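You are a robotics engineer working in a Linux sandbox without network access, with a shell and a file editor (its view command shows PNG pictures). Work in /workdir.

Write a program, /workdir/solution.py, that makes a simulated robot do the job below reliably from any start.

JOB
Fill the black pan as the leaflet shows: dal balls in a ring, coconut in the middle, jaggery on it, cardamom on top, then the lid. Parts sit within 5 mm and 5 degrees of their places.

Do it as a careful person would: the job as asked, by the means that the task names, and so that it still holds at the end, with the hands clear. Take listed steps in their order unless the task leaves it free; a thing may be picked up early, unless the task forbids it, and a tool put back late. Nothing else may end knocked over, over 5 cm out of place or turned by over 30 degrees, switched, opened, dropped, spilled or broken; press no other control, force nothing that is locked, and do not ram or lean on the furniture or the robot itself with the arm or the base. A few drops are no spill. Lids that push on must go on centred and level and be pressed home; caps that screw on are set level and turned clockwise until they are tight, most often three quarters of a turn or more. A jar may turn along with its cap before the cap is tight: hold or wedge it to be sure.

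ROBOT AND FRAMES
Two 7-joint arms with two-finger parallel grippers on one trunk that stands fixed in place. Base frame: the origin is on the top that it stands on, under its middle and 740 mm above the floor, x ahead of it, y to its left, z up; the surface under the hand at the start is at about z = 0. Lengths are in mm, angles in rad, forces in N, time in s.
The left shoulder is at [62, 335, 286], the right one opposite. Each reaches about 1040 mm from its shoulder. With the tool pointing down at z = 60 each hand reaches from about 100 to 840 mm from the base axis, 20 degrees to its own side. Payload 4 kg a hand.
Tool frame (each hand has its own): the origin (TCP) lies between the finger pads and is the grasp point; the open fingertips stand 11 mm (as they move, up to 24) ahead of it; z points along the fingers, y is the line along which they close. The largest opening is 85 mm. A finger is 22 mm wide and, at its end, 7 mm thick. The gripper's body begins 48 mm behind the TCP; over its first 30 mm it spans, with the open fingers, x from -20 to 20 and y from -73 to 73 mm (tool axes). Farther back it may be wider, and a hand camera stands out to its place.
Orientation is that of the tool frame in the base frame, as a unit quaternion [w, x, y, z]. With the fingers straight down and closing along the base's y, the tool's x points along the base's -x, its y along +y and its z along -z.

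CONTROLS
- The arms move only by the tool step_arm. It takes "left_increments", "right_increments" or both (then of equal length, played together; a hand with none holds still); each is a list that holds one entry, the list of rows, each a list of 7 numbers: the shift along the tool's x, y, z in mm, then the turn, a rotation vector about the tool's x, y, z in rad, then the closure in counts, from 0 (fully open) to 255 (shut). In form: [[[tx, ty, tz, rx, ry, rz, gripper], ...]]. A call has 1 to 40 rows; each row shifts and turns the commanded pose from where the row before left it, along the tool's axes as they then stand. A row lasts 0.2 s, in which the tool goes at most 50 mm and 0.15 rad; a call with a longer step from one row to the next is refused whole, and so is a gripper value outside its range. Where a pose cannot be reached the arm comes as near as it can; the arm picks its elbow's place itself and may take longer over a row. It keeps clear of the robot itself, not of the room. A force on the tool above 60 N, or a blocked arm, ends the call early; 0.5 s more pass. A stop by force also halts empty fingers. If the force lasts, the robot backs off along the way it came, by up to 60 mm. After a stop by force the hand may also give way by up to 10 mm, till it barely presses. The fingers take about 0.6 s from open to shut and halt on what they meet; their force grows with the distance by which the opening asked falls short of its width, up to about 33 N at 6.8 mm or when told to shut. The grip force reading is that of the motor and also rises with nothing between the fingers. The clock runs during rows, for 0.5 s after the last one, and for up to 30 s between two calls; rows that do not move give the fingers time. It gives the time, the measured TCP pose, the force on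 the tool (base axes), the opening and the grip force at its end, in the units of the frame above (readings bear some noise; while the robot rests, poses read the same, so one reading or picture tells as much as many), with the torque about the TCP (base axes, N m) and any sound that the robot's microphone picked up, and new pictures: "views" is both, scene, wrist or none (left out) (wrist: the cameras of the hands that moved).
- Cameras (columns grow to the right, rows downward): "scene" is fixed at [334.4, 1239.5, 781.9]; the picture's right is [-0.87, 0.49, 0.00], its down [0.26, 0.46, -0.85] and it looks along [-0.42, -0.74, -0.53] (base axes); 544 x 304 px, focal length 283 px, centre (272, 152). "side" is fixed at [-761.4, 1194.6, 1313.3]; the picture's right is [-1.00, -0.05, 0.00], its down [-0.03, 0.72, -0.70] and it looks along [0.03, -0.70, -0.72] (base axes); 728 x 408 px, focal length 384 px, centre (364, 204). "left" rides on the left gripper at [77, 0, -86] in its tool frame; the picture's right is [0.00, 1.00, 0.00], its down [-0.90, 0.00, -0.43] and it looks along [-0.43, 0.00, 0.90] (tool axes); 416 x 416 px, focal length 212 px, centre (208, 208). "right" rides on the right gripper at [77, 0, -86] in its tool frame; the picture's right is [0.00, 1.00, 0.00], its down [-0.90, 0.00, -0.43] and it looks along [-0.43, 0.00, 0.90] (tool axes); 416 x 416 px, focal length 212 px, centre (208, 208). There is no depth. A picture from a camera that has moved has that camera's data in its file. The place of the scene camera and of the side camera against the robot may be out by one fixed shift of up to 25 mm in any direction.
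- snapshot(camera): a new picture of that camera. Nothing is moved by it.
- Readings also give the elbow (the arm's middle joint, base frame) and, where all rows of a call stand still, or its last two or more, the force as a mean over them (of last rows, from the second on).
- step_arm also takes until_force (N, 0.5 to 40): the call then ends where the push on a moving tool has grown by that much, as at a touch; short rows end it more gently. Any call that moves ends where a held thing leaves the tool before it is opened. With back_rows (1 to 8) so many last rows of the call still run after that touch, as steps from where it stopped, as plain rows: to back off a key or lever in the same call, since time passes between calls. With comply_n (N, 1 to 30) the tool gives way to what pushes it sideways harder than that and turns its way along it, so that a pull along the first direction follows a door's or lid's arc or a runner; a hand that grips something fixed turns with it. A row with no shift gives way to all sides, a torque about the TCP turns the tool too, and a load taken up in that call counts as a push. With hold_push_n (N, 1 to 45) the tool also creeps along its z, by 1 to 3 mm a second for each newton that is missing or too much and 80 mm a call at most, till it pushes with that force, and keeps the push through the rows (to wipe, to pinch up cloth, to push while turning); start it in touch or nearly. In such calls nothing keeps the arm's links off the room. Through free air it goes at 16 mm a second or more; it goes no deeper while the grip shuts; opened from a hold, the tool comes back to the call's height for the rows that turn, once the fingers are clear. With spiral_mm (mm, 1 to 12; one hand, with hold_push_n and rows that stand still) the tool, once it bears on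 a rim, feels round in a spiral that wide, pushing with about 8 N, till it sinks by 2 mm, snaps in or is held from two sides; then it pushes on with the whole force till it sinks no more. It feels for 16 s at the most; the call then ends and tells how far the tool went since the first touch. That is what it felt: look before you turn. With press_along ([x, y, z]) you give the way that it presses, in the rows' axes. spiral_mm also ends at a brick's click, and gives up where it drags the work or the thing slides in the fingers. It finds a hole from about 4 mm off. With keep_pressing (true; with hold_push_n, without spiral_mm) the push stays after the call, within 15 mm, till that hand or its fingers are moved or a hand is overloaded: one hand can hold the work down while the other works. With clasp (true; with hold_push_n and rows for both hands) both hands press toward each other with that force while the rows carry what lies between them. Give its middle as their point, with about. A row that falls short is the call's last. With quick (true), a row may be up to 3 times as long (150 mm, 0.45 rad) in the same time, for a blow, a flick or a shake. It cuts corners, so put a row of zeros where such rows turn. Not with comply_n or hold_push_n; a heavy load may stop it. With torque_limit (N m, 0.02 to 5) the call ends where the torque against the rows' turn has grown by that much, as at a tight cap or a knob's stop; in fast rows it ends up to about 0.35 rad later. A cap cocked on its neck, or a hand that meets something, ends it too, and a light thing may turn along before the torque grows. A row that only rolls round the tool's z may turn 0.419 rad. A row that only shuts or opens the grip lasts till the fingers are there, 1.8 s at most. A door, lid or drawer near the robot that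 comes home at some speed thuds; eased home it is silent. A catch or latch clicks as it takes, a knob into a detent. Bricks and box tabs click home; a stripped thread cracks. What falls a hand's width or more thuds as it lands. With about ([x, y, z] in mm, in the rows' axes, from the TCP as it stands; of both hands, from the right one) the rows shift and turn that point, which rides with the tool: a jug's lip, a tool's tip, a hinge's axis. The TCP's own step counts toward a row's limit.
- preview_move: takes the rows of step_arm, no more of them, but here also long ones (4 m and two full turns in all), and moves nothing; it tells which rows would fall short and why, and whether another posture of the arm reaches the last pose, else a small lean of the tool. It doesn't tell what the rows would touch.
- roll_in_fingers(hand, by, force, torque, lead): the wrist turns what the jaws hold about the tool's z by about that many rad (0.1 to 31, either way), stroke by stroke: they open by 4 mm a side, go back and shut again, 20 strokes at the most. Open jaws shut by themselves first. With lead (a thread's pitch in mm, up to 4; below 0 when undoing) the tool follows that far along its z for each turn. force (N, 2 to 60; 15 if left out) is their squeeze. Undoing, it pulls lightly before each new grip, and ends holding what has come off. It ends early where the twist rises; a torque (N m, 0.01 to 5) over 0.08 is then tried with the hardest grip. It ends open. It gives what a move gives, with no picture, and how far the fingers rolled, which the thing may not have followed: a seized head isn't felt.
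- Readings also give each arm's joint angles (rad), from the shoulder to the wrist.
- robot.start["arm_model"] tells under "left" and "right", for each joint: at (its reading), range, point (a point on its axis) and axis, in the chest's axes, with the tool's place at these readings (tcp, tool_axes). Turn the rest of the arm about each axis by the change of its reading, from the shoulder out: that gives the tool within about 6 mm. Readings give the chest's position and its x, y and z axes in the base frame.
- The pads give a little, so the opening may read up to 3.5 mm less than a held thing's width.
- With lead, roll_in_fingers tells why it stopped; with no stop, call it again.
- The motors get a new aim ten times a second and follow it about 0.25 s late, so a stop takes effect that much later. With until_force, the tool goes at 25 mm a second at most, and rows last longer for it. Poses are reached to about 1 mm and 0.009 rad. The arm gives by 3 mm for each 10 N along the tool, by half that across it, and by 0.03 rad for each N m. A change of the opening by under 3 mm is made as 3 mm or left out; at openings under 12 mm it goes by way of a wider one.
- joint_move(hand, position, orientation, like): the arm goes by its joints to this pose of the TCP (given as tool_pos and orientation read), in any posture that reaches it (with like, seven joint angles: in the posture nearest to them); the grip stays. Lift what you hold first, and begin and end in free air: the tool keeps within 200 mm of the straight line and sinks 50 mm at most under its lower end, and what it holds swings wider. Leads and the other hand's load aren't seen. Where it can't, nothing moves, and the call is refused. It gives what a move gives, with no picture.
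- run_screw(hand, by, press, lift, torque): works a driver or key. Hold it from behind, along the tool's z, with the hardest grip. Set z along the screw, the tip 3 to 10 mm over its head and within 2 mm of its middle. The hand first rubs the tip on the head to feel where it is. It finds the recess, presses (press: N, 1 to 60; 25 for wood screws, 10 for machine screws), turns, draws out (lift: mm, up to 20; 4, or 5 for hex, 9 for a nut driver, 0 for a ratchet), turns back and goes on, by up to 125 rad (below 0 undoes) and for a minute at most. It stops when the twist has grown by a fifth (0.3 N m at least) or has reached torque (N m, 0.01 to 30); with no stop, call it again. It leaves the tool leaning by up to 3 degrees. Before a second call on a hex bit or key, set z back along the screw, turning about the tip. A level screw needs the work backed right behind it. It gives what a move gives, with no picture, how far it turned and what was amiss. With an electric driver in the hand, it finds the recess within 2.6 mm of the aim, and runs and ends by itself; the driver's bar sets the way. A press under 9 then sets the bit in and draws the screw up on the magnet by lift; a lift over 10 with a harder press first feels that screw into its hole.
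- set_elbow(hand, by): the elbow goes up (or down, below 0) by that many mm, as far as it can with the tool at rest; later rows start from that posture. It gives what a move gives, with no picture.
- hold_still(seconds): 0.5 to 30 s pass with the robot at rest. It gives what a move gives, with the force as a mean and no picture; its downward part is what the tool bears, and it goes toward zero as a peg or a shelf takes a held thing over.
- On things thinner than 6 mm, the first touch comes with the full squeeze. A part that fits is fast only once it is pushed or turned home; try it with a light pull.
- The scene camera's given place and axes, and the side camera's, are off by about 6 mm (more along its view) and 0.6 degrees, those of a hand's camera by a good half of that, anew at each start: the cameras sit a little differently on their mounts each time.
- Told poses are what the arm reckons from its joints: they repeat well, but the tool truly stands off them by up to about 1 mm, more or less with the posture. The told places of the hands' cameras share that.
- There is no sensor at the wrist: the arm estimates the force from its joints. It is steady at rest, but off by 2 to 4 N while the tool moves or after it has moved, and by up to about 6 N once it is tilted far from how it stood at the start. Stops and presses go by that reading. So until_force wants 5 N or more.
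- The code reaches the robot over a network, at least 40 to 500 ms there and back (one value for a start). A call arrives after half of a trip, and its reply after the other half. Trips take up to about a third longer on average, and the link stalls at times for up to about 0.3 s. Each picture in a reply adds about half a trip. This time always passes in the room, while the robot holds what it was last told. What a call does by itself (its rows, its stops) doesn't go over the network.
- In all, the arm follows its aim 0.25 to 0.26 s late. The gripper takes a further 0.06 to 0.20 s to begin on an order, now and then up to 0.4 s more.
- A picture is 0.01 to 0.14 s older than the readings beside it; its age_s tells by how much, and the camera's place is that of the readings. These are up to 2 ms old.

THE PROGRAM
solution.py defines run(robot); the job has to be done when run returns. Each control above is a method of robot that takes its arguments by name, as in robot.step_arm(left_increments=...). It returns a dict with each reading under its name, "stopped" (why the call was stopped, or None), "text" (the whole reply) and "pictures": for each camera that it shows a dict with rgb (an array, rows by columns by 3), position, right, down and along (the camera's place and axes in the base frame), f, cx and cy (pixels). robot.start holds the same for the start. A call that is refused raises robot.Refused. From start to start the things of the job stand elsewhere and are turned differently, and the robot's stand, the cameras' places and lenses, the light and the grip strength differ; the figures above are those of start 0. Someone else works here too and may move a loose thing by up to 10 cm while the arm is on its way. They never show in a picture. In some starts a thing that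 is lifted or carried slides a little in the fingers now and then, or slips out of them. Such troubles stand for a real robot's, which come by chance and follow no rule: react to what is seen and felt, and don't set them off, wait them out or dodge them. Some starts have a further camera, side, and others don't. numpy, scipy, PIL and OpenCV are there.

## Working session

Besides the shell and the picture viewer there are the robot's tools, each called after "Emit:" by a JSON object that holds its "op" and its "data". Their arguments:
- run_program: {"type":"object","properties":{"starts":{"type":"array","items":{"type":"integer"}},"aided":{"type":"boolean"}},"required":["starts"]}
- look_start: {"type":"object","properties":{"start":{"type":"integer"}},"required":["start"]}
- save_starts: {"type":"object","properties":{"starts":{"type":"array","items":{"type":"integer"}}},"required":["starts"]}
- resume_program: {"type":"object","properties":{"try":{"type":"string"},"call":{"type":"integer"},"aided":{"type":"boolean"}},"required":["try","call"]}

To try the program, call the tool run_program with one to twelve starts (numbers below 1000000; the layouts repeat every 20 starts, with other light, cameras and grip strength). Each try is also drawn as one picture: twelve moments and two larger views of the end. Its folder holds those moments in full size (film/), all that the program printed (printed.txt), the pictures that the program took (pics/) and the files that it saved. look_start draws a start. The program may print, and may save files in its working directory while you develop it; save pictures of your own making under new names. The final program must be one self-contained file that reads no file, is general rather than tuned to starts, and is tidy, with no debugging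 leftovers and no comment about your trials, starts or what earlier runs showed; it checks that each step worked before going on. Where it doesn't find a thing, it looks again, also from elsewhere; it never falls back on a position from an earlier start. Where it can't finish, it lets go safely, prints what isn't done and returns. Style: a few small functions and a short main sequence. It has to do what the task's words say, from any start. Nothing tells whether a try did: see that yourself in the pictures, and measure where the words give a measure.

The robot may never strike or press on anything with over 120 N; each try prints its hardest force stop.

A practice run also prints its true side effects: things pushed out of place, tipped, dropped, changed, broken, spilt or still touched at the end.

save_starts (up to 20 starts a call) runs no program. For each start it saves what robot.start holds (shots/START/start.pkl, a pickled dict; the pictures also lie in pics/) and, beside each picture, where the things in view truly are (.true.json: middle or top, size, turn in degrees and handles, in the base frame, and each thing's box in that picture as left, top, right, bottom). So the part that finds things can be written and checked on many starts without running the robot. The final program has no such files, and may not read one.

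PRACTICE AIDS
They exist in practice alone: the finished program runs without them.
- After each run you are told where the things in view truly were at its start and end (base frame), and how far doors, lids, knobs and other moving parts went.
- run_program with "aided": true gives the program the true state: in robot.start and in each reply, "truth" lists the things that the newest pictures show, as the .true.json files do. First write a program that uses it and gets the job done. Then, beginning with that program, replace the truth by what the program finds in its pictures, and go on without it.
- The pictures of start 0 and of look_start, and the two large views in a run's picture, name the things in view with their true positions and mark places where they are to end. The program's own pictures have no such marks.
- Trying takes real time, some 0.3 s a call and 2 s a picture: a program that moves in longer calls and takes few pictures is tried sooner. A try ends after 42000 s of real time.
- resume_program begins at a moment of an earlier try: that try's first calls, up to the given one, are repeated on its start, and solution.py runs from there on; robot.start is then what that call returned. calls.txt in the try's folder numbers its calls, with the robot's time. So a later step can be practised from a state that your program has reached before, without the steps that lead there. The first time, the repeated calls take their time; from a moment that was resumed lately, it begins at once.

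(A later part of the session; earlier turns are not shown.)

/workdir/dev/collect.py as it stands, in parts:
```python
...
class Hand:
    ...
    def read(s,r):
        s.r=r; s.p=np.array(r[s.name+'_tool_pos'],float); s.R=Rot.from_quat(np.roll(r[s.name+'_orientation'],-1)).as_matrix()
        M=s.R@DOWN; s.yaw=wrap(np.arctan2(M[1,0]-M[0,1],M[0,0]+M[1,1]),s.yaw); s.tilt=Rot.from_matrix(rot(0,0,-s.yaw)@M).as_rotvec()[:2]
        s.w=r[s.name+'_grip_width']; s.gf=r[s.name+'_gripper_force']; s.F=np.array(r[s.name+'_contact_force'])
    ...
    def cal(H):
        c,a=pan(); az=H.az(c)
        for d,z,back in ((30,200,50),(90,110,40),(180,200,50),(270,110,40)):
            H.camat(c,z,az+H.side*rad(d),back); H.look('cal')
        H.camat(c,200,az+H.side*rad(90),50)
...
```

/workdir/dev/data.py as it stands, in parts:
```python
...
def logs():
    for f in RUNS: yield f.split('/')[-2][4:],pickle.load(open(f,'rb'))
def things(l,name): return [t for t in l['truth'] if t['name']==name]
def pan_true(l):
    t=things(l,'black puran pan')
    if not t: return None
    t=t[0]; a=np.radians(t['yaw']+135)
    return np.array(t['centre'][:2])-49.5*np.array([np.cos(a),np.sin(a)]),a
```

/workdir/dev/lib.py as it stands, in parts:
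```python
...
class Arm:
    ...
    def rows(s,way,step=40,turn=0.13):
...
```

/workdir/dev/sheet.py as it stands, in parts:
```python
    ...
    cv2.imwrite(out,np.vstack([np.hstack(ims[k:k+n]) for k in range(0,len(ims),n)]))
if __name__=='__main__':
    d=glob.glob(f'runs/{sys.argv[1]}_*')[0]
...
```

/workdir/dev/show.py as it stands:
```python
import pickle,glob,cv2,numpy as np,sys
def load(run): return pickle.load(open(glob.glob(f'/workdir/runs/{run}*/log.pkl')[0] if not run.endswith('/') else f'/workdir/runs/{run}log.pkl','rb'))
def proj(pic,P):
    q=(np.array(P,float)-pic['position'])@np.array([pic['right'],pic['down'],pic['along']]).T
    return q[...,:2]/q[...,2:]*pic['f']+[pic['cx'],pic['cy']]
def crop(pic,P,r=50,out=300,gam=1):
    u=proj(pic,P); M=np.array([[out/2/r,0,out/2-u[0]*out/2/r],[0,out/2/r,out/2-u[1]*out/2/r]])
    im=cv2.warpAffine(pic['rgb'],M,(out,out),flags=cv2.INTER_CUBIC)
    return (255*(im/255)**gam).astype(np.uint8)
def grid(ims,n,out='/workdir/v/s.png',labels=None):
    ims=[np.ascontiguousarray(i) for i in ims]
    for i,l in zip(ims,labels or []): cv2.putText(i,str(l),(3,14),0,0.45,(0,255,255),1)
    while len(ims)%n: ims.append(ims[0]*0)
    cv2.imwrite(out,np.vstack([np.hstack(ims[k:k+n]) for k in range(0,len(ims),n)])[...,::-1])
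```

```bash
cd /workdir; cat > dev/t1.py <<'E'
import sys; sys.path.insert(0,'dev')
from show import *; from data import *
np.set_printoptions(precision=2,suppress=True,linewidth=200)
ims=[]
for name,L in logs():
    print(name, np.degrees(pan_true(L[2])[1]).round(), pan_true(L[2])[0].round(), [ (t['centre'],t['yaw']) for t in things(L[47],'glass lid')],end=' ')
    c,a=pan_true(L[2]); v=[]
    for l in L[2:6]:
        P=np.array([[c[0]+x,c[1]+y,5] for x in range(-50,51,5) for y in range(-50,51,5)]); u=proj(l['pic'],P).round().astype(int)
        m=l['pic']['rgb'][u[:,1],u[:,0]].mean(0); v.append([np.log(m[0]/m[1]),np.log(m[1]/m[2]),m[1]])
    print(np.mean(v,0))
# finger mask
L=load('013_start10/')
def tip(w): return 11+(np.sqrt(57.15**2-(37.7-(85-w)/2)**2)-43)*13/14.1
for i in (2,9,38,49):
    l=L[i]; im=(255*(l['pic']['rgb']/255)**.5).astype(np.uint8); im=cv2.resize(im,None,fx=2,fy=2); w=l['w']; t=tip(w)
    for s in (1,-1):
        for pts in ([(x,s*y,z) for x in(-11,11) for y,z in((w/2,t),(w/2+7,t),(w/2+9,t-12),(w/2,t-37),(w/2+20,t-37))],
                    [(x,s*y,z) for x in(-19.5,19.5) for y,z in((w/2,t-37),(w/2+20,t-37),(w/2+31,t-50),(75,-48),(0,-65))]):
            u=proj(l['pic'],l['p']+np.array(pts)@l['R'].T)*2
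            cv2.polylines(im,[cv2.convexHull(u.astype(np.int32))],True,(0,255,0))
    ims.append(im)
grid(ims,2)
E
python3 dev/t1.py
```

```text
start13 43.0 [372. -41.] [([373.0, 250.0, 34.0], -92.0)] [ 0.02  0.09 47.97]
start1 45.0 [370. 140.] [([359.0, 431.0, 34.0], -90.0)] [ 0.01  0.07 32.03]
start10 45.0 [376.  89.] [([366.0, 379.0, 34.0], -90.0)] [-0.    0.01 46.63]
start16 44.0 [302. 169.] [([298.0, 459.0, 34.0], -91.0)] [-0.   -0.01 32.49]
start18 45.0 [374.  39.] [([366.0, 330.0, 34.0], -90.0)] [ 0.01  0.01 45.61]
start20 45.0 [368.  32.] [([357.0, 322.0, 34.0], -90.0)] [-0.06  0.02 42.87]
start25 44.0 [372.  45.] [([366.0, 335.0, 34.0], -91.0)] [ 0.04  0.03 43.6 ]
start27 46.0 [369.  64.] [([354.0, 355.0, 34.0], -89.0)] [-0.05 -0.07 44.9 ]
start36 44.0 [302. 169.] [([298.0, 459.0, 34.0], -91.0)] [-0.05  0.02 40.96]
start4 45.0 [323.  78.] [([315.0, 368.0, 34.0], -90.0)] [-0.04 -0.02 46.4 ]
start6 45.0 [368.  50.] [([358.0, 340.0, 34.0], -90.0)] [ 0.11  0.16 23.95]
start8 43.0 [375.  84.] [([373.0, 374.0, 34.0], -92.0)] [-0.04 -0.07 48.56]
start9 41.0 [370.   9.] [([381.0, 299.0, 34.0], -94.0)] [ 0.08  0.08 45.68]
```

View /workdir/v/s.png

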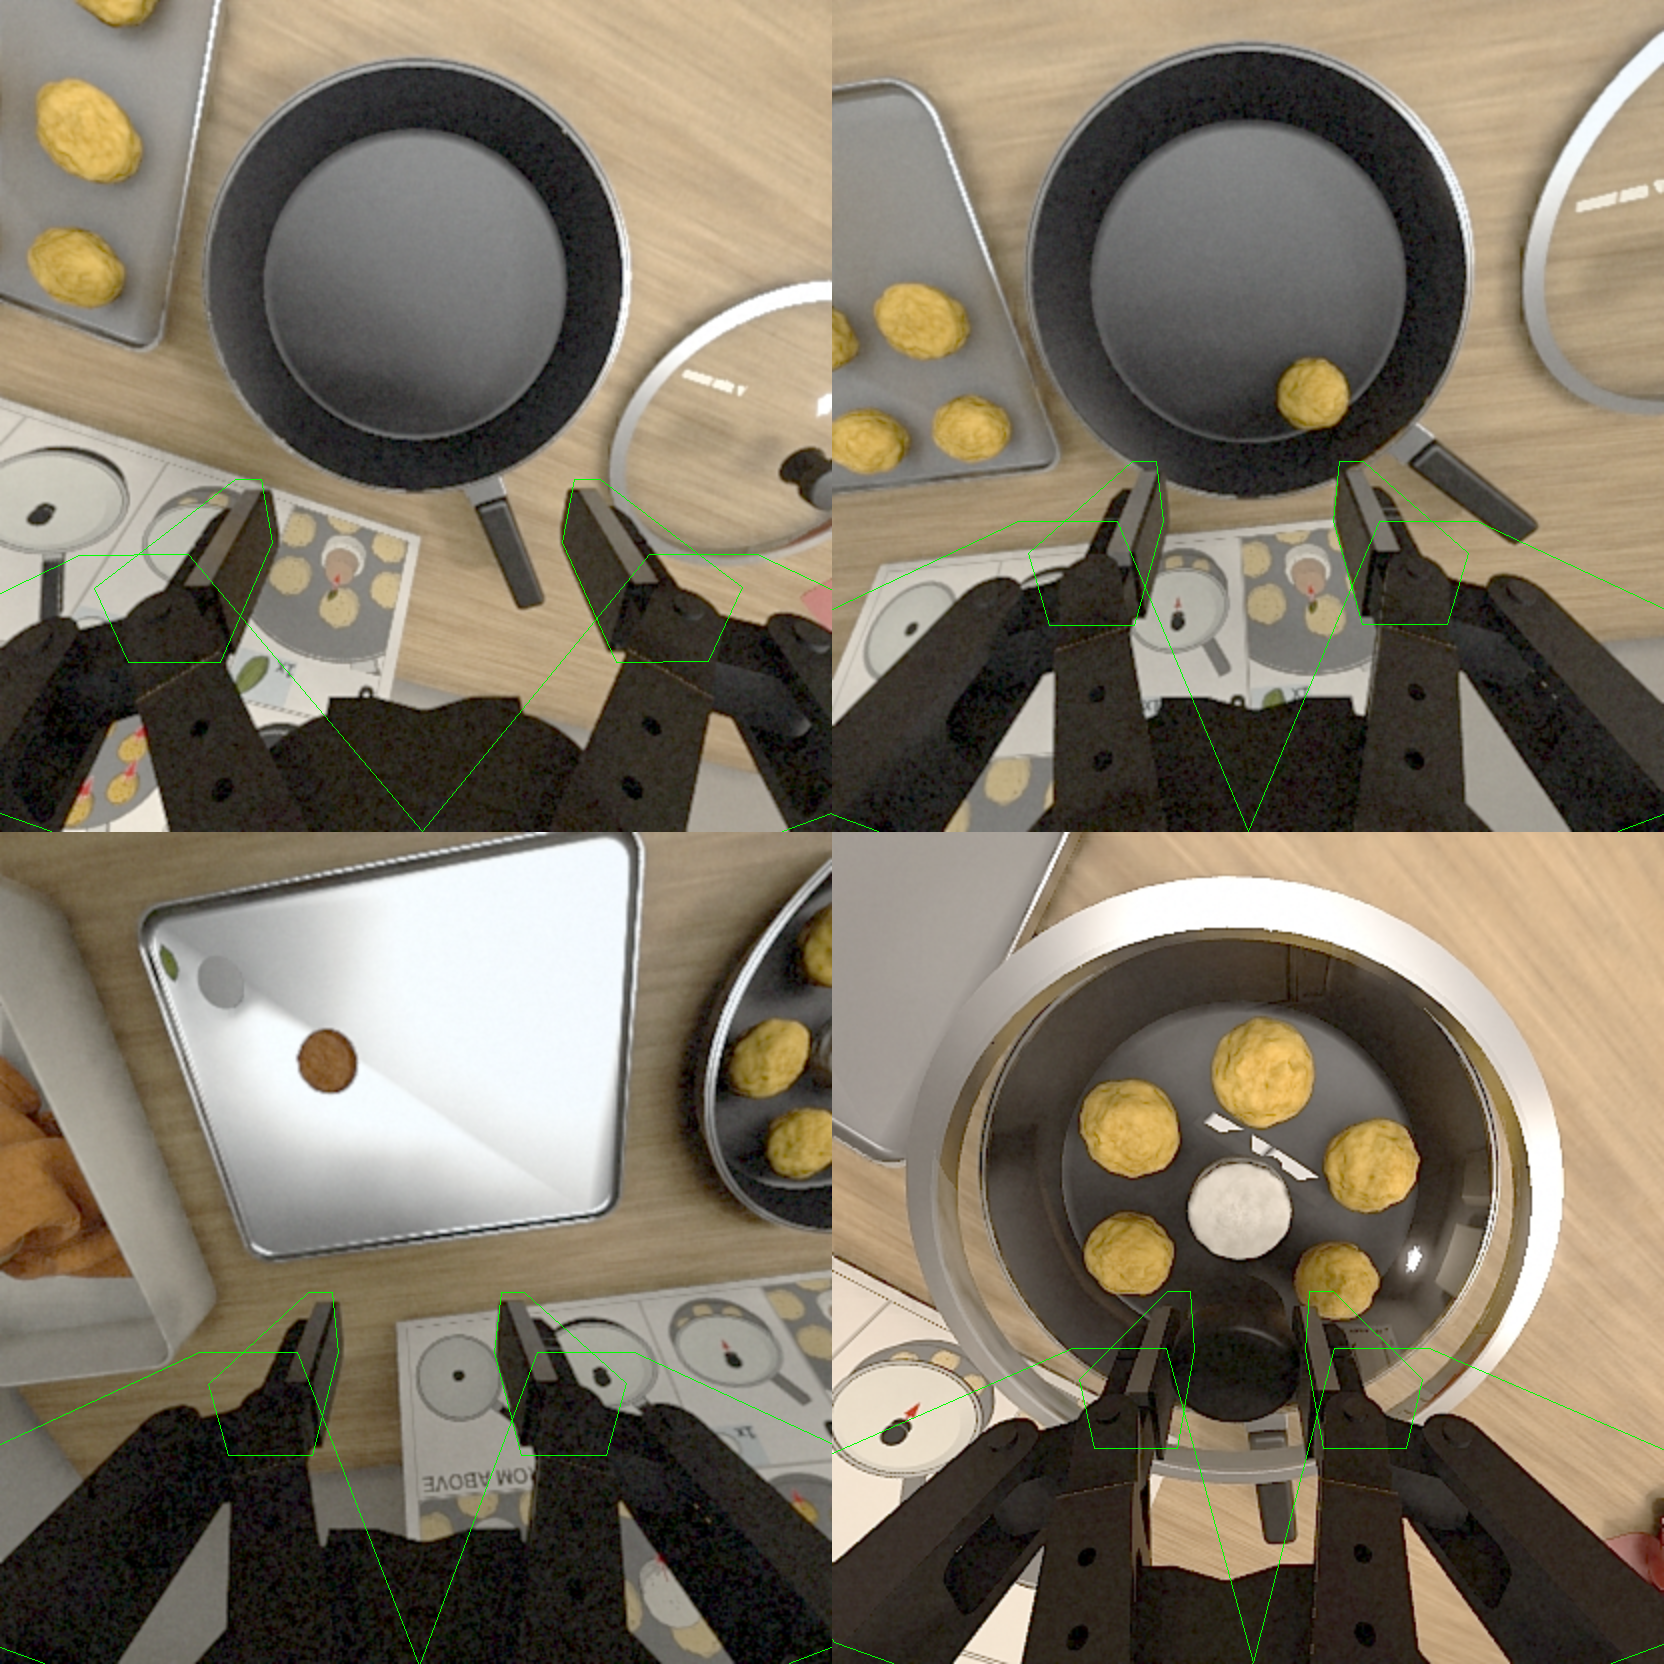

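```bash
cd /workdir; cat > dev/see.py <<'E'
import cv2
import numpy as np
from scipy.optimize import least_squares
from scipy.spatial.transform import Rotation

rad = np.radians

def rot(*vector):
    return Rotation.from_rotvec(vector).as_matrix()

def unit(angle):
    return np.stack([np.cos(angle), np.sin(angle)], -1)

def at(xy, z):
    xy = np.asarray(xy, float)[..., :2]
    return np.concatenate([xy, np.broadcast_to(z, xy.shape[:-1])[..., None]], -1)

def ramp(value, zero, one):
    return np.clip((value - zero) / (one - zero), 0, 1)

def tip(opening):
    return 11 + (np.sqrt(57.15 ** 2 - (37.7 - (85 - opening) / 2) ** 2) - 43) * 13 / 14.1

ROUND = unit(np.linspace(0, 2 * np.pi, 72, endpoint=False))
GRID = np.stack(np.meshgrid(np.arange(100, 620, 2.), np.arange(-600, 680, 2.), indexing='ij'), -1)

class View:
    def __init__(self, picture, hand):
        self.picture = picture
        self.aim(hand.mount)
        self.rgb = cv2.GaussianBlur(picture['rgb'].astype(np.float32), (0, 0), 0.7)
        r, g, b = np.log(self.rgb / hand.white + 4).transpose(2, 0, 1)
        red, yellow = r - g, g - b
        self.maps = dict(
            light=g, dark=-r, tint=red + yellow, grey=ramp(red + yellow, .5, .2),
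            ball=ramp(yellow, .6, 1) * ramp(red, .6, .48) * ramp(red, .08, .2),
            jaggery=ramp(red, .3, .55),
            pod=yellow / 4 - red)
        self.hidden = np.zeros(g.shape, np.uint8)
        self.hidden[278:] = 1
        for side in (-1, 1):
            finger = [(x, side * (hand.width / 2 + y), tip(hand.width) - z) for x in (-12, 12)
                      for y, z in ((-.5, 0), (8, 0), (-.5, 40), (22, 40))]
            pixels = self.project(hand.pos + finger @ hand.axes.T).astype(np.int32)
            cv2.fillConvexPoly(self.hidden, cv2.convexHull(pixels), 1)

    def aim(self, mount):
        axes = np.array([self.picture[k] for k in ('right', 'down', 'along')])
        self.pos = self.picture['position'] + mount[:3] @ axes
        self.axes = rot(*mount[3:]) @ axes

    def project(self, points):
        q = (points - self.pos) @ self.axes.T
        return q[..., :2] / np.maximum(q[..., 2:], 1) * self.picture['f'] + self.centre()

    def centre(self):
        return np.array([self.picture['cx'], self.picture['cy']]) - OFF

    def on_plane(self, pixels, z):
        rays = at((pixels - self.centre()) / self.picture['f'], 1) @ self.axes
        return self.pos + rays * (z - self.pos[2]) / rays[..., 2:]

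    def sample(self, name, points):
        image = np.where(self.hidden, np.nan, self.maps[name]).astype(np.float32)
        pixels = self.project(points).astype(np.float32)
        return cv2.remap(image, pixels, None, cv2.INTER_LINEAR, borderValue=np.nan)
OFF=0.5

def band_mean(plan, inner, outer, seen=.45):
    span = np.arange(-(outer // 2), outer // 2 + 1) * 2
    radius = np.hypot(*np.meshgrid(span, span))
    kernel = ((radius >= inner) & (radius <= outer)).astype(np.float32)
    total, share = (cv2.filter2D(m.astype(np.float32), -1, kernel / kernel.sum(), borderType=cv2.BORDER_CONSTANT)
                    for m in (np.nan_to_num(plan), np.isfinite(plan)))
    return total / np.where(share > seen, share, np.nan)

def peaks(score, least, apart):
    score, found = np.nan_to_num(score), []
    while score.max() > least:
        found.append(GRID[np.unravel_index(score.argmax(), score.shape)])
        found[-1]=np.r_[found[-1],score.max()]
        score[np.linalg.norm(GRID - found[-1][:2], axis=-1) < apart] = 0
    return found

def edges(view, name, points, normals, reach, either=False):
    """Offset along each normal to the steepest fall of a map, with the strength of that fall."""
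    steps = np.linspace(-reach, reach, 41)
    profile = view.sample(name, points[:, None] + at(normals, 0)[:, None] * steps[:, None])
    span = max(1, round(20 / reach * .7))
    fall = profile[:, :-2 * span] - profile[:, 2 * span:]
    whole = np.isfinite(fall).all(1)
    fall = np.nan_to_num(abs(fall) if either else fall)
    best = fall.max(1, keepdims=True)
    close = abs(np.arange(fall.shape[1]) - fall.argmax(1)[:, None]) <= 2 * span
    weight = np.maximum(fall - .7 * best, 0) * close + 1e-9
    return weight @ steps[span:-span] / weight.sum(1), best[:, 0] * whole

def outline(view, centre, profile):
    r, z = np.array(profile, float).T
    reach = ((ROUND @ (centre - view.pos)[:2])[:, None] + r) / (view.pos[2] - centre[2] - z)
    ring = reach.argmax(1)
    return centre + at(ROUND * r[ring, None], z[ring])

def robust(rows, offsets, weight, scale=1.):
    share = weight
    for _ in range(8):
        change = np.linalg.solve(rows.T * share @ rows + 1e-3 * np.eye(rows.shape[1]), rows.T * share @ offsets)
        share = weight / (1 + ((offsets - rows @ change) / scale) ** 2)
    return change, share

def fit_round(view, name, centre, profile, least, either=False, reaches=(8, 5, 4)):
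    centre = np.array(centre, float)
    for reach in reaches:
        offsets, strength = edges(view, name, outline(view, centre, profile), ROUND, reach, either)
        change, share = robust(np.r_[at(ROUND, 1), [[0, 0, 1]]], np.r_[offsets, 0], np.r_[1. * (strength > least), 3])
        centre[:2] += change[:2]
    return centre, share[:-1].mean(), change[2]
E
cat > dev/t2.py <<'E'
import sys; sys.path.insert(0,'dev')
from show import *; from data import *; from see import *
import see,time
from types import SimpleNamespace as NS
np.set_printoptions(precision=2,suppress=True,linewidth=200)
def mk(l,mount=np.zeros(6),white=np.ones(3)): return View(l['pic'],NS(mount=mount,white=white,pos=l['p'],axes=l['R'],width=l['w']))
RIM=[(120,49)]
def find_pan(v):
    plan=v.sample('dark',at(GRID,49))
    return peaks(band_mean(plan,102,114)-band_mean(plan,126,136),.4,100)
def calibrate(views,name):
    rims=[];cs=[]
    for v in views:
        c,q,dr=fit_round(v,'dark',at(find_pan(v)[0],0),RIM,.1); cs.append((c,q,dr))
        P=outline(v,c,RIM); off,st=edges(v,'dark',P,ROUND,5)
        rims.append(v.project(P+at(ROUND,0)*off[:,None])[st>.1])
    def res(x):
        out=[]
        for v,px in zip(views,rims):
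            v.aim(x[:6]); out.append(np.linalg.norm(v.on_plane(px,49)[:,:2]-x[6:8],axis=1)-x[8])
        return np.concatenate(out+[x[:3]/3,x[3:6]/.006,[(x[8]-120)/2]])
    s=least_squares(res,np.r_[np.zeros(6),c[:2],120],loss='soft_l1',f_scale=.5,x_scale=[1,1,1,.003,.003,.003,1,1,1])
    return s.x,np.median(abs(s.fun)),np.percentile(abs(s.fun),90),cs
if __name__=='__main__':
  CAL={}
  for name,L in logs():
    for hand in('right','left'):
        ls=[l for l in L if l['tag']=='cal' and l['hand']==hand]; vs=[mk(l) for l in ls]
        x,m,m9,cs=calibrate(vs,name)
        P=at(x[6:8]+unit(np.arange(0,6.28,.1))[None]*np.arange(72,112,2.)[:,None,None],30) if hand=='left' else at(x[6:8]+ROUND[None]*np.arange(0,60,2.)[:,None,None],5)
        w=np.mean([np.median(cv2.remap(v.rgb,v.project(P).astype(np.float32),None,1).reshape(-1,3),0) for v in vs],0); w/=w[1]
        CAL[name,hand]=x[:6],w
        print(name,hand,x[:3],np.degrees(x[3:6]),'err',x[6:8]-pan_true(ls[0])[0],'r %.1f res %.2f %.2f'%(x[8],m,m9),np.log(w))
  pickle.dump(CAL,open('dev/cal.pkl','wb'))
E
time python3 dev/t2.py
```

```text
start13 right [-1.91  2.15  2.17] [ 0.33 -0.22 -0.06] err [ 0.12 -0.86] r 116.1 res 0.45 1.08 [ 0.02  0.   -0.09]
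start13 left [-0.98 -2.4  -2.46] [-0.05 -0.06  0.03] err [-1.71 -1.28] r 117.4 res 0.50 1.39 [ 0.1   0.   -0.34]
start1 right [ 3.89 -4.72 -9.77] [ 1.72  0.01 -0.03] err [-0.7   0.03] r 120.9 res 0.39 2.20 [ 0.01  0.   -0.08]
start1 left [ 2.24 -3.98  0.2 ] [ 1.06 -1.05 -0.03] err [-1.15 -0.28] r 116.1 res 0.43 1.44 [ 0.16  0.   -0.26]
start10 right [-5.73 -2.66 -3.47] [ 0.3  -0.93 -0.11] err [ 0.54 -1.85] r 117.5 res 0.42 2.26 [-0.    0.   -0.01]
start10 left [ 2.63 -2.96  2.2 ] [-0.24 -0.46 -0.05] err [ 0.35 -0.48] r 114.7 res 0.21 0.88 [ 0.27  0.   -0.31]
start16 right [  3.07 -12.89  -9.36] [ 1.99  0.36 -0.13] err [ 1.88 -0.92] r 116.8 res 1.49 5.86 [0.   0.   0.02]
start16 left [-0.14  0.3  -0.43] [0.14 0.03 0.04] err [-0.36 -2.02] r 116.9 res 0.43 1.29 [ 0.1   0.   -0.35]
start18 right [-0.66  0.08  0.66] [-0.12  0.18  0.05] err [-0.44  1.5 ] r 115.7 res 0.08 0.25 [ 0.01  0.   -0.01]
start18 left [  0.25 -11.05 -12.7 ] [ 2.66 -0.07 -0.01] err [ 0.89 -0.23] r 121.2 res 0.51 3.22 [ 0.1   0.   -0.44]
start20 right [ -3.2   -8.96 -18.08] [ 2.31 -1.65 -0.08] err [ 2.94 -3.24] r 123.8 res 0.85 6.45 [-0.06  0.   -0.01]
start20 left [ 2.33 -0.72  4.83] [-0.04 -0.19 -0.02] err [-0.21  0.1 ] r 114.7 res 0.17 0.90 [ 0.11  0.   -0.16]
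start25 right [-1.01  3.62  2.92] [-0.45  0.11  0.02] err [1.91 0.72] r 115.3 res 0.16 0.34 [ 0.04  0.   -0.04]
start25 left [-0.8  -0.76 -0.81] [ 0.48 -0.15  0.  ] err [ 1.53 -1.13] r 117.0 res 0.26 0.99 [ 0.18  0.   -0.24]
start27 right [2.56 2.56 1.46] [-0.67  0.08  0.02] err [0.69 0.82] r 115.5 res 0.11 0.35 [-0.05  0.    0.07]
start27 left [1.18 2.57 1.51] [ 0.23 -0.51 -0.02] err [-0.8   0.13] r 116.7 res 0.69 1.52 [ 0.09  0.   -0.24]
start36 right [-1.   -2.63  4.74] [-0.34  0.17  0.04] err [ 1.11 -0.13] r 115.0 res 0.13 0.48 [-0.05  0.   -0.02]
start36 left [-1.    3.13  6.86] [-0.04 -0.06 -0.02] err [-0.3  -0.37] r 114.0 res 0.27 2.06 [ 0.21  0.   -0.3 ]
start4 right [1.43 1.35 1.26] [0.08 0.29 0.04] err [0.35 0.65] r 115.8 res 0.14 0.33 [-0.04  0.    0.02]
start4 left [-0.08  1.51  5.11] [-0.04 -0.09 -0.  ] err [0.32 0.75] r 114.7 res 0.24 1.14 [ 0.08  0.   -0.35]
start6 right [ 36.79 -15.91 156.08] [-12.14   9.06  -0.15] err [-11.03  16.35] r 44.6 res 0.37 7.72 [ 0.1   0.   -0.15]
start6 left [ 1.24 -0.78  1.5 ] [-0.53  0.19  0.05] err [0.33 0.3 ] r 115.1 res 0.25 0.98 [ 0.2   0.   -0.38]
start8 right [ 0.72 -3.15  2.13] [-0.26 -0.28 -0.03] err [ 0.02 -0.13] r 115.1 res 0.12 0.33 [-0.05  0.    0.07]
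start8 left [2.64 4.1  8.88] [-0.04  0.08  0.01] err [-0.61  0.31] r 114.7 res 0.24 1.37 [ 0.06  0.   -0.25]
start9 right [-2.58 -0.66  0.44] [-0.36  0.01  0.01] err [-1.07  0.37] r 115.6 res 0.08 0.23 [ 0.08  0.   -0.08]
start9 left [2.81 1.35 7.57] [-0.17  0.19  0.04] err [0.91 0.4 ] r 115.4 res 0.24 1.43 [ 0.31  0.   -0.36]
real	0m9.302s
user	0m8.774s
sys	0m0.497s
```

```bash
cd /workdir; cat > dev/t3.py <<'E'
import sys; sys.path.insert(0,'dev')
from t2 import *
ims=[]
for name,L in logs():
  if name in('start16','start20','start6','start18'):
    for hand in('right','left'):
      for l in [l for l in L if l['tag']=='cal' and l['hand']==hand][::1]:
        v=mk(l); c=pan_true(l)[0]
        c,q,dr=fit_round(v,'dark',at(c,0),[(116,49)],.1)
        P=at(c[:2]+unit(np.linspace(0,2*np.pi,800))[None]*np.arange(106,130,.25)[:,None,None],49)
        im=cv2.remap(l['pic']['rgb'],v.project(P).astype(np.float32),None,cv2.INTER_CUBIC)
        im=(255*(im/255)**.5).astype(np.uint8); im[-2:]=255; im[40,::20]=(255,0,0); im[56,::20]=(0,255,0)
        ims.append(im)
grid(ims,2)
E
python3 dev/t3.py
```

```text
(no output)
```

View /workdir/v/s.png

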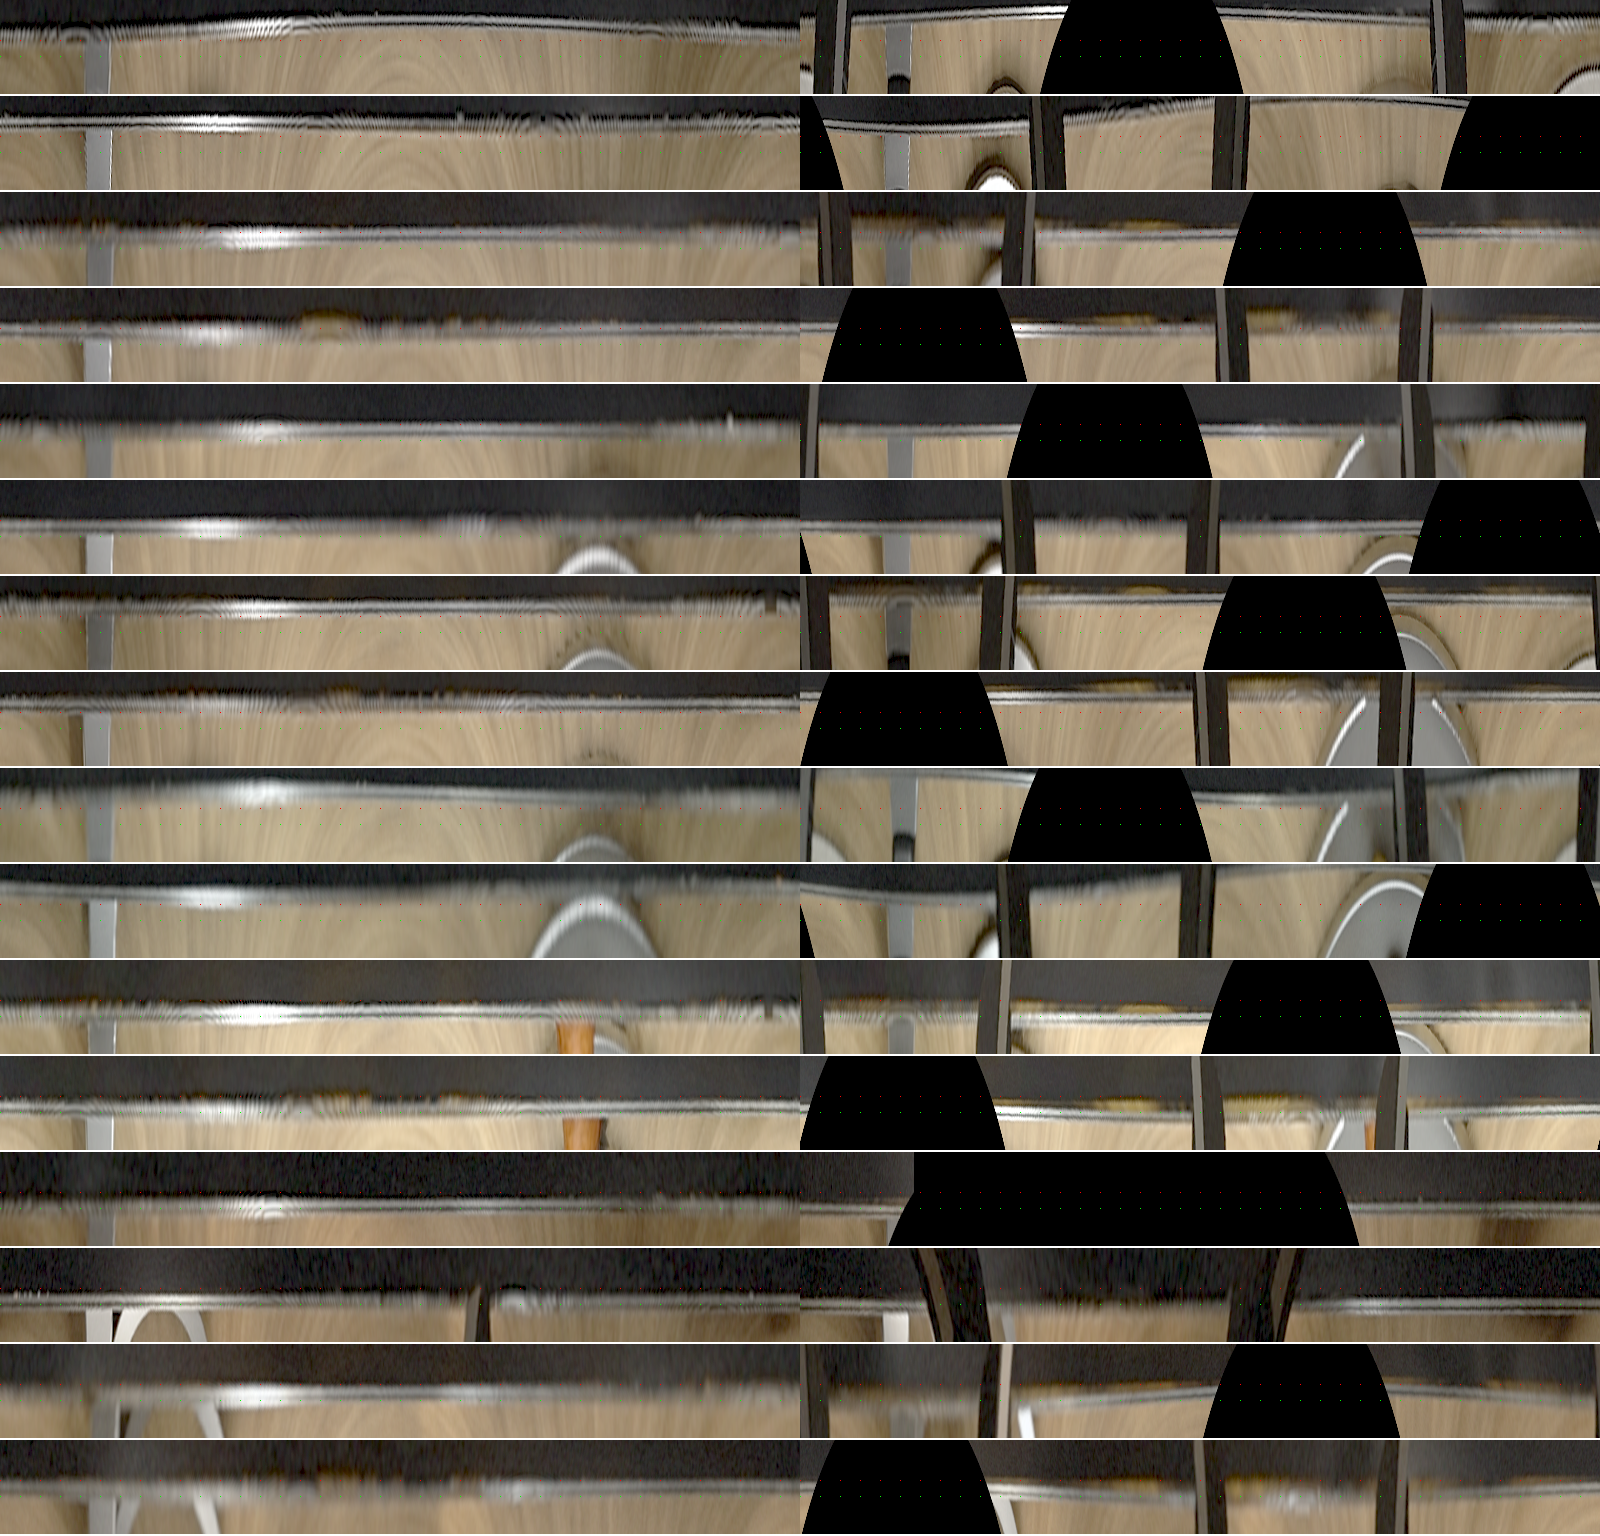

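```bash
cd /workdir; python3 - <<'E'
s=open('dev/see.py').read()
a=s.index('def fit_round')
s=s[:a]+'''def fit_round(view, name, centre, profile, least, either=False, reaches=(9, 6, 4), stiff=3.):
    centre, grown = np.array(centre, float), 0
    for reach in reaches:
        points = outline(view, centre, profile) + at(ROUND * grown, 0)
        offsets, strength = edges(view, name, points, ROUND, reach, either)
        change, share = robust(np.r_[at(ROUND, 1), [[0, 0, 1]]], np.r_[offsets, -grown], np.r_[1. * (strength > least), stiff])
        centre[:2] += change[:2]; grown += change[2]
    return centre, share[:-1].mean(), grown, (points + at(ROUND * offsets[:, None], 0))[share[:-1] > .3]
'''
s=s.replace("dark=-r,","dark=-(g + b) / 2,")
open('dev/see.py','w').write(s)
s=open('dev/t2.py').read()
s=s.replace("RIM=[(120,49)]","RIM=[(115.5,49)]").replace("band_mean(plan,102,114)-band_mean(plan,126,136),.4","band_mean(plan,98,108)-band_mean(plan,118,128),.4")
s=s.replace("c,q,dr=fit_round(v,'dark',at(find_pan(v)[0],0),RIM,.1); cs.append((c,q,dr))","c,q,dr,P=fit_round(v,'dark',at(find_pan(v)[0],0),RIM,.1); cs.append((c,q,dr))")
s=s.replace("        P=outline(v,c,RIM); off,st=edges(v,'dark',P,ROUND,5)\n","").replace("v.project(P+at(ROUND,0)*off[:,None])[st>.1]","v.project(P)").replace("(x[8]-120)/2","(x[8]-115.5)/.7").replace("c[:2],120]","c[:2],115.5]")
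s=s.replace("np.log(w))","np.array([c[1] for c in cs]))")
s=s.replace("P=at(x[6:8]+unit(np.arange(0,6.28,.1))[None]*np.arange(72,112,2.)[:,None,None],30) if hand=='left' else at(x[6:8]+ROUND[None]*np.arange(0,60,2.)[:,None,None],5)","P=at(x[6:8]+ROUND[None]*np.arange(0,95,2.)[:,None,None],5)")
open('dev/t2.py','w').write(s)
E
time python3 dev/t2.py
```

```text
start13 right [-0.09  2.82  0.9 ] [0.02 0.15 0.04] err [ 0.41 -0.43] r 114.5 res 0.12 0.37 [0.95 0.47 0.94 0.47]
start13 left [-1.55 -1.86 -0.56] [-0.34 -0.15 -0.03] err [-0.47  0.03] r 114.9 res 0.15 0.53 [0.92 0.41 0.91 0.39]
start1 right [ 2.33  3.36 -2.8 ] [ 0.01 -0.28 -0.05] err [-0.57 -0.1 ] r 114.7 res 0.14 0.59 [0.89 0.52 0.91 0.51]
start1 left [4.99 0.28 0.31] [ 0.06 -0.38 -0.04] err [-0.81  0.5 ] r 114.4 res 0.13 0.43 [0.92 0.47 0.96 0.43]
start10 right [-0.83 -0.42 -4.26] [-0.13 -0.1  -0.02] err [ 0.94 -0.81] r 114.9 res 0.18 0.53 [0.94 0.48 0.89 0.47]
start10 left [ 2.39 -3.12  1.47] [-0.15 -0.5  -0.06] err [ 0.49 -0.48] r 114.9 res 0.15 0.62 [0.89 0.44 0.91 0.38]
start16 right [ 1.34  1.35 -8.71] [-0.44 -0.01  0.01] err [ 1.07 -0.  ] r 114.9 res 0.10 0.42 [0.94 0.51 0.93 0.51]
start16 left [ 0.01 -0.36  0.01] [0.06 0.06 0.  ] err [ 0.27 -0.83] r 114.6 res 0.15 0.53 [0.94 0.46 0.92 0.43]
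start18 right [-0.52 -0.29  2.03] [-0.04  0.2   0.07] err [-0.38  1.49] r 114.6 res 0.13 0.46 [0.93 0.45 0.94 0.47]
start18 left [-0.03  2.65 -5.3 ] [-0.08 -0.17 -0.02] err [0.83 0.65] r 114.7 res 0.16 0.66 [0.96 0.46 0.93 0.43]
start20 right [ 5.57  2.52 -6.64] [-0.17  0.47  0.05] err [ 0.43 -0.01] r 113.9 res 0.18 0.63 [0.88 0.52 0.89 0.52]
start20 left [ 2.03 -1.49  4.81] [ 0.11 -0.26 -0.02] err [-0.27  0.15] r 114.7 res 0.15 0.52 [0.92 0.44 0.93 0.39]
start25 right [-0.9   2.81  4.29] [-0.28  0.12  0.04] err [2.01 0.76] r 114.2 res 0.16 0.48 [0.93 0.46 0.89 0.46]
start25 left [-0.83  1.44 -1.39] [-0.01 -0.12 -0.03] err [ 2.06 -0.49] r 114.7 res 0.12 0.48 [0.93 0.45 0.93 0.43]
start27 right [2.61 1.61 1.68] [-0.46  0.08  0.03] err [0.63 0.88] r 115.0 res 0.14 0.47 [0.9  0.47 0.93 0.47]
start27 left [1.08 2.88 2.28] [-0.03 -0.46 -0.04] err [0.17 1.12] r 114.9 res 0.14 0.58 [0.94 0.46 0.92 0.39]
start36 right [-1.   -2.81  4.56] [-0.29  0.17  0.04] err [ 1.14 -0.13] r 115.1 res 0.13 0.46 [0.91 0.47 0.95 0.44]
start36 left [-0.39  3.05  5.33] [0.09 0.07 0.03] err [ 0.01 -0.4 ] r 114.6 res 0.14 0.56 [0.96 0.42 0.9  0.38]
start4 right [1.67 1.07 2.11] [0.15 0.34 0.06] err [0.41 0.64] r 115.2 res 0.21 0.48 [0.96 0.46 0.91 0.44]
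start4 left [0.44 0.79 5.84] [ 0.06 -0.    0.02] err [0.3  0.78] r 114.3 res 0.17 0.54 [0.95 0.43 0.94 0.37]
start6 right [ 36.94 -16.04 155.67] [-11.98   9.06  -0.14] err [-11.05  16.41] r 44.8 res 0.47 7.60 [0.95 0.42 0.92 0.48]
start6 left [ 0.52 -2.95  2.68] [-0.1   0.06  0.03] err [0.35 0.43] r 114.1 res 0.28 0.73 [0.88 0.41 0.91 0.37]
start8 right [ 0.71 -3.18  2.04] [-0.24 -0.29 -0.03] err [ 0.04 -0.14] r 115.2 res 0.12 0.30 [0.96 0.47 0.95 0.47]
start8 left [2.69 4.31 8.96] [-0.08  0.09  0.02] err [-0.61  0.32] r 114.7 res 0.21 0.72 [0.94 0.39 0.94 0.34]
start9 right [-2.42 -1.13  0.79] [-0.25  0.04  0.03] err [-1.07  0.39] r 115.3 res 0.10 0.30 [0.97 0.47 0.95 0.47]
start9 left [3.07 0.5  7.88] [-0.03  0.23  0.06] err [0.86 0.56] r 115.2 res 0.14 0.61 [0.95 0.38 0.92 0.33]
real	0m8.921s
user	0m8.675s
sys	0m0.389s
```

```bash
cd /workdir; cat >> dev/see.py <<'E'

BALL = [(21.7 * np.cos(a), 16.5 + 16.3 * np.sin(a)) for a in np.linspace(-1.2, 1.2, 9)]
SHAPE = dict(ball=BALL, coconut=[(26.3, 19)], jaggery=[(20.5, 1), (16.5, 21)])

def ring_score(plan, radius):
    """How well edges of either sign run round each point at this radius."""
    slope = np.nan_to_num(np.gradient(plan, axis=0) + 1j * np.gradient(plan, axis=1))
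    field = slope ** 2 / (abs(slope) ** 2 + .015 ** 2)
    span = np.arange(-(radius // 2) - 2, radius // 2 + 3) * 2
    z = span[:, None] + 1j * span
    kernel = np.maximum(1 - abs(abs(z) - radius) / 3, 0)
    kernel = kernel / kernel.sum() * np.exp(2j * np.angle(z))
    return sum(cv2.filter2D(part(field).astype(np.float32), -1, part(kernel)) for part in (np.real, np.imag))

def find_parts(view, kind, floor):
    z = floor + dict(ball=17, coconut=19, jaggery=13)[kind]
    if kind == 'coconut':
        score = ring_score(view.sample('light', at(GRID, z)), 26) * band_mean(view.sample('grey', at(GRID, z)), 0, 22)
    else:
        plan = view.sample(kind, at(GRID, z))
        score = band_mean(plan, 0, 16) - band_mean(plan, 28, 34,.3)
    out = []
    for p in peaks(score, .3, 35):
        if kind == 'coconut': c, q, dr, _ = fit_round(view, 'light', at(p, floor), SHAPE[kind], .03, True, (4, 3, 2.5))
        else: c, q, dr, _ = fit_round(view, kind, at(p, floor), SHAPE[kind], .1, False, (7, 5, 4))
        out.append((c, p[2], q, dr))
    return out
E
sed -i 's/RIM=\[(115.5,49)\]/RIM=[(114.7,49)]/; s/x\[8\]-115.5/x[8]-114.7/' dev/t2.py; python3 dev/t2.py >/dev/null
cat > dev/t4.py <<'E'
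import sys; sys.path.insert(0,'dev')
from t2 import *
CAL=pickle.load(open('dev/cal.pkl','rb'))
NM=dict(ball='dal ball',coconut='coconut cake',jaggery='jaggery block')
res={}; fp=[]; miss=[]
for name,L in logs():
    if name=='start6': continue
    for i,l in enumerate(L):
        if l['hand']!='right' or 'held' in l['tag']: continue
        v=mk(l,*CAL[name,'right'])
        for kind,nm in NM.items():
            if not (l['tag'] in('survey','tray') or nm in l['tag'] or l['tag']=='pan' and i>=29): continue
            T=things(l,nm); fl=4.5
            if kind=='jaggery' and T and T[0]['centre'][2]>30: fl=25
            F=find_parts(v,kind,fl); used=set()
            for t in T:
                u=v.project(np.array(t['centre'])); 
                d=[np.linalg.norm(f[0][:2]-t['centre'][:2]) for f in F]
                ok=35<u[0]<381 and 35<u[1]<(215 if abs(u[0]-208)>25 else 235)
                if d and min(d)<12:
                    k=int(np.argmin(d)); used.add(k)
                    if ok: res.setdefault((kind,l['tag'].split()[0]),[]).append([*(F[k][0][:2]-t['centre'][:2]),*F[k][1:],i,int(name[5:])])
                elif ok: miss.append((name,i,kind,t['centre'],t['tilt']))
            fp+=[(name,i,kind,*F[k]) for k in range(len(F)) if k not in used]
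for k,r in sorted(res.items()):
    r=np.array(r); e=np.hypot(r[:,0],r[:,1])
    print(k,len(r),'err',np.percentile(e,[50,90,100]),'score',np.percentile(r[:,2],[0,5,50]),'q',np.percentile(r[:,3],[0,5,50]),'dr',np.percentile(r[:,4],[0,50,100]),r[e.argmax(),5:])
print('miss',miss)
pickle.dump(fp,open('dev/fp.pkl','wb'))
for kind in NM:
    f=sorted([x for x in fp if x[2]==kind],key=lambda x:-x[4]); print(kind,len(f))
    for x in f[:10]: print('  ',x[0],x[1],x[3].round(),np.array(x[4:]))
E
time python3 dev/t4.py
```

```text
('ball', 'hover') 140 err [1.58 2.5  3.44] score [0.86 1.   1.  ] q [0.41 0.68 0.8 ] dr [-1.44  1.01  1.91] [ 6. 25.]
('ball', 'low') 131 err [1.56 2.72 3.4 ] score [0.64 0.85 1.  ] q [0.36 0.64 0.77] dr [-1.15  1.01  2.03] [ 7. 25.]
('ball', 'pan') 207 err [1.45 2.52 2.96] score [0.99 1.   1.  ] q [0.64 0.71 0.81] dr [0.18 1.27 3.79] [29. 10.]
('ball', 'survey') 104 err [1.94 3.41 5.  ] score [0.73 0.82 1.  ] q [0.65 0.68 0.81] dr [-3.65 -0.48  1.05] [ 1. 25.]
('ball', 'tray') 7 err [1.31 2.02 2.09] score [0.86 0.9  1.  ] q [0.45 0.5  0.74] dr [-2.26 -1.46  1.48] [39. 25.]
('coconut', 'hover') 12 err [0.7  2.26 2.47] score [0.73 0.74 0.78] q [0.62 0.69 0.89] dr [0.04 0.15 1.11] [30.  4.]
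('coconut', 'low') 12 err [0.99 1.77 2.83] score [0.75 0.76 0.81] q [0.89 0.91 0.93] dr [-0.06  0.13  0.24] [31.  9.]
('coconut', 'pan') 14 err [1.18 1.45 1.59] score [0.93 0.93 0.96] q [0.94 0.94 0.95] dr [0.67 0.96 1.46] [33. 16.]
('coconut', 'survey') 15 err [2.65 4.55 5.17] score [0.68 0.7  0.81] q [0.73 0.74 0.85] dr [-0.21  0.57  1.12] [ 0. 18.]
('coconut', 'tray') 2 err [2.02 3.26 3.57] score [0.74 0.74 0.75] q [0.7  0.7  0.73] dr [0.45 0.8  1.16] [38. 25.]
('jaggery', 'hover') 12 err [1.81 2.24 2.55] score [1. 1. 1.] q [0.68 0.7  0.76] dr [-0.26  0.16  0.49] [34. 25.]
('jaggery', 'low') 11 err [1.51 2.2  2.46] score [1. 1. 1.] q [0.67 0.69 0.76] dr [-0.14  0.31  0.62] [35. 25.]
('jaggery', 'pan') 10 err [1.76 2.81 3.72] score [0.66 0.81 0.99] q [0.21 0.46 0.86] dr [-1.16 -0.44  0.87] [37. 25.]
('jaggery', 'survey') 12 err [1.21 2.1  2.37] score [0.51 0.63 0.97] q [0.83 0.85 0.91] dr [-3.4  -2.38 -1.11] [0. 9.]
('jaggery', 'tray') 5 err [2.06 5.74 8.08] score [1. 1. 1.] q [0.48 0.54 0.87] dr [-2.13 -1.01  0.3 ] [38. 20.]
miss [('start13', 37, 'coconut', [372.0, -40.0, 15.0], 0), ('start1', 37, 'coconut', [370.0, 140.0, 15.0], 0), ('start16', 37, 'coconut', [302.0, 168.0, 15.0], 0), ('start18', 37, 'coconut', [374.0, 39.0, 15.0], 0), ('start27', 37, 'coconut', [368.0, 63.0, 15.0], 0), ('start4', 37, 'coconut', [323.0, 77.0, 15.0], 0), ('start8', 37, 'coconut', [374.0, 84.0, 15.0], 0), ('start9', 37, 'coconut', [369.0, 9.0, 15.0], 0)]
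ball 15
   start13 23 [ 394. -317.    4.] [ 0.82  0.03 -0.  ]
   start13 10 [ 416. -322.    4.] [0.67 0.   0.  ]
   start20 10 [412.  46.   4.] [0.65 0.   0.  ]
   start9 6 [ 376. -274.    4.] [ 0.62  0.   -0.  ]
   start16 7 [294. -52.   4.] [0.54 0.   0.  ]
   start13 6 [ 344. -318.    4.] [0.52 0.   0.  ]
   start18 7 [ 346. -242.    4.] [0.5 0.  0. ]
   start4 6 [ 360. -200.    4.] [0.44 0.   0.  ]
   start27 7 [ 346. -244.    4.] [0.44 0.   0.  ]
   start10 11 [ 420. -192.    4.] [0.44 0.   0.  ]
coconut 508
   start13 39 [ 439. -437.    4.] [0.65 0.52 1.83]
   start18 39 [ 440. -344.    4.] [0.63 0.46 0.45]
   start9 39 [ 423. -399.    4.] [0.62 0.5  0.46]
   start1 31 [ 335. -256.    4.] [0.59 0.51 1.86]
   start27 39 [ 440. -337.    4.] [0.58 0.5  0.08]
   start16 31 [ 282. -256.    4.] [0.57 0.47 1.37]
   start16 0 [ 524. -109.    4.] [0.57 0.48 3.97]
   start4 0 [553. -70.   4.] [0.57 0.48 0.25]
   start8 39 [ 442. -317.    4.] [ 0.57  0.55 -0.12]
   start20 1 [590. -46.   4.] [ 0.56  0.47 -0.27]
jaggery 136
   start9 0 [ 441. -588.    4.] [ 0.72  0.17 -0.03]
   start25 39 [ 322. -540.    4.] [0.67 0.16 0.24]
   start36 38 [ 298. -429.    4.] [0.67 0.05 0.08]
   start36 0 [ 368. -569.    4.] [ 0.64  0.12 -0.1 ]
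   start4 0 [ 395. -533.    4.] [0.63 0.36 0.13]
   start16 0 [ 398. -480.    4.] [ 0.63  0.26 -0.71]
   start36 0 [ 397. -482.    4.] [ 0.63  0.29 -1.31]
   start1 38 [ 338. -416.   25.] [0.62 0.1  0.2 ]
   start36 38 [ 396. -433.    4.] [0.62 0.26 1.19]
   start16 0 [ 366. -567.    4.] [0.62 0.21 0.3 ]
real	0m33.283s
user	0m32.651s
sys	0m0.499s
```

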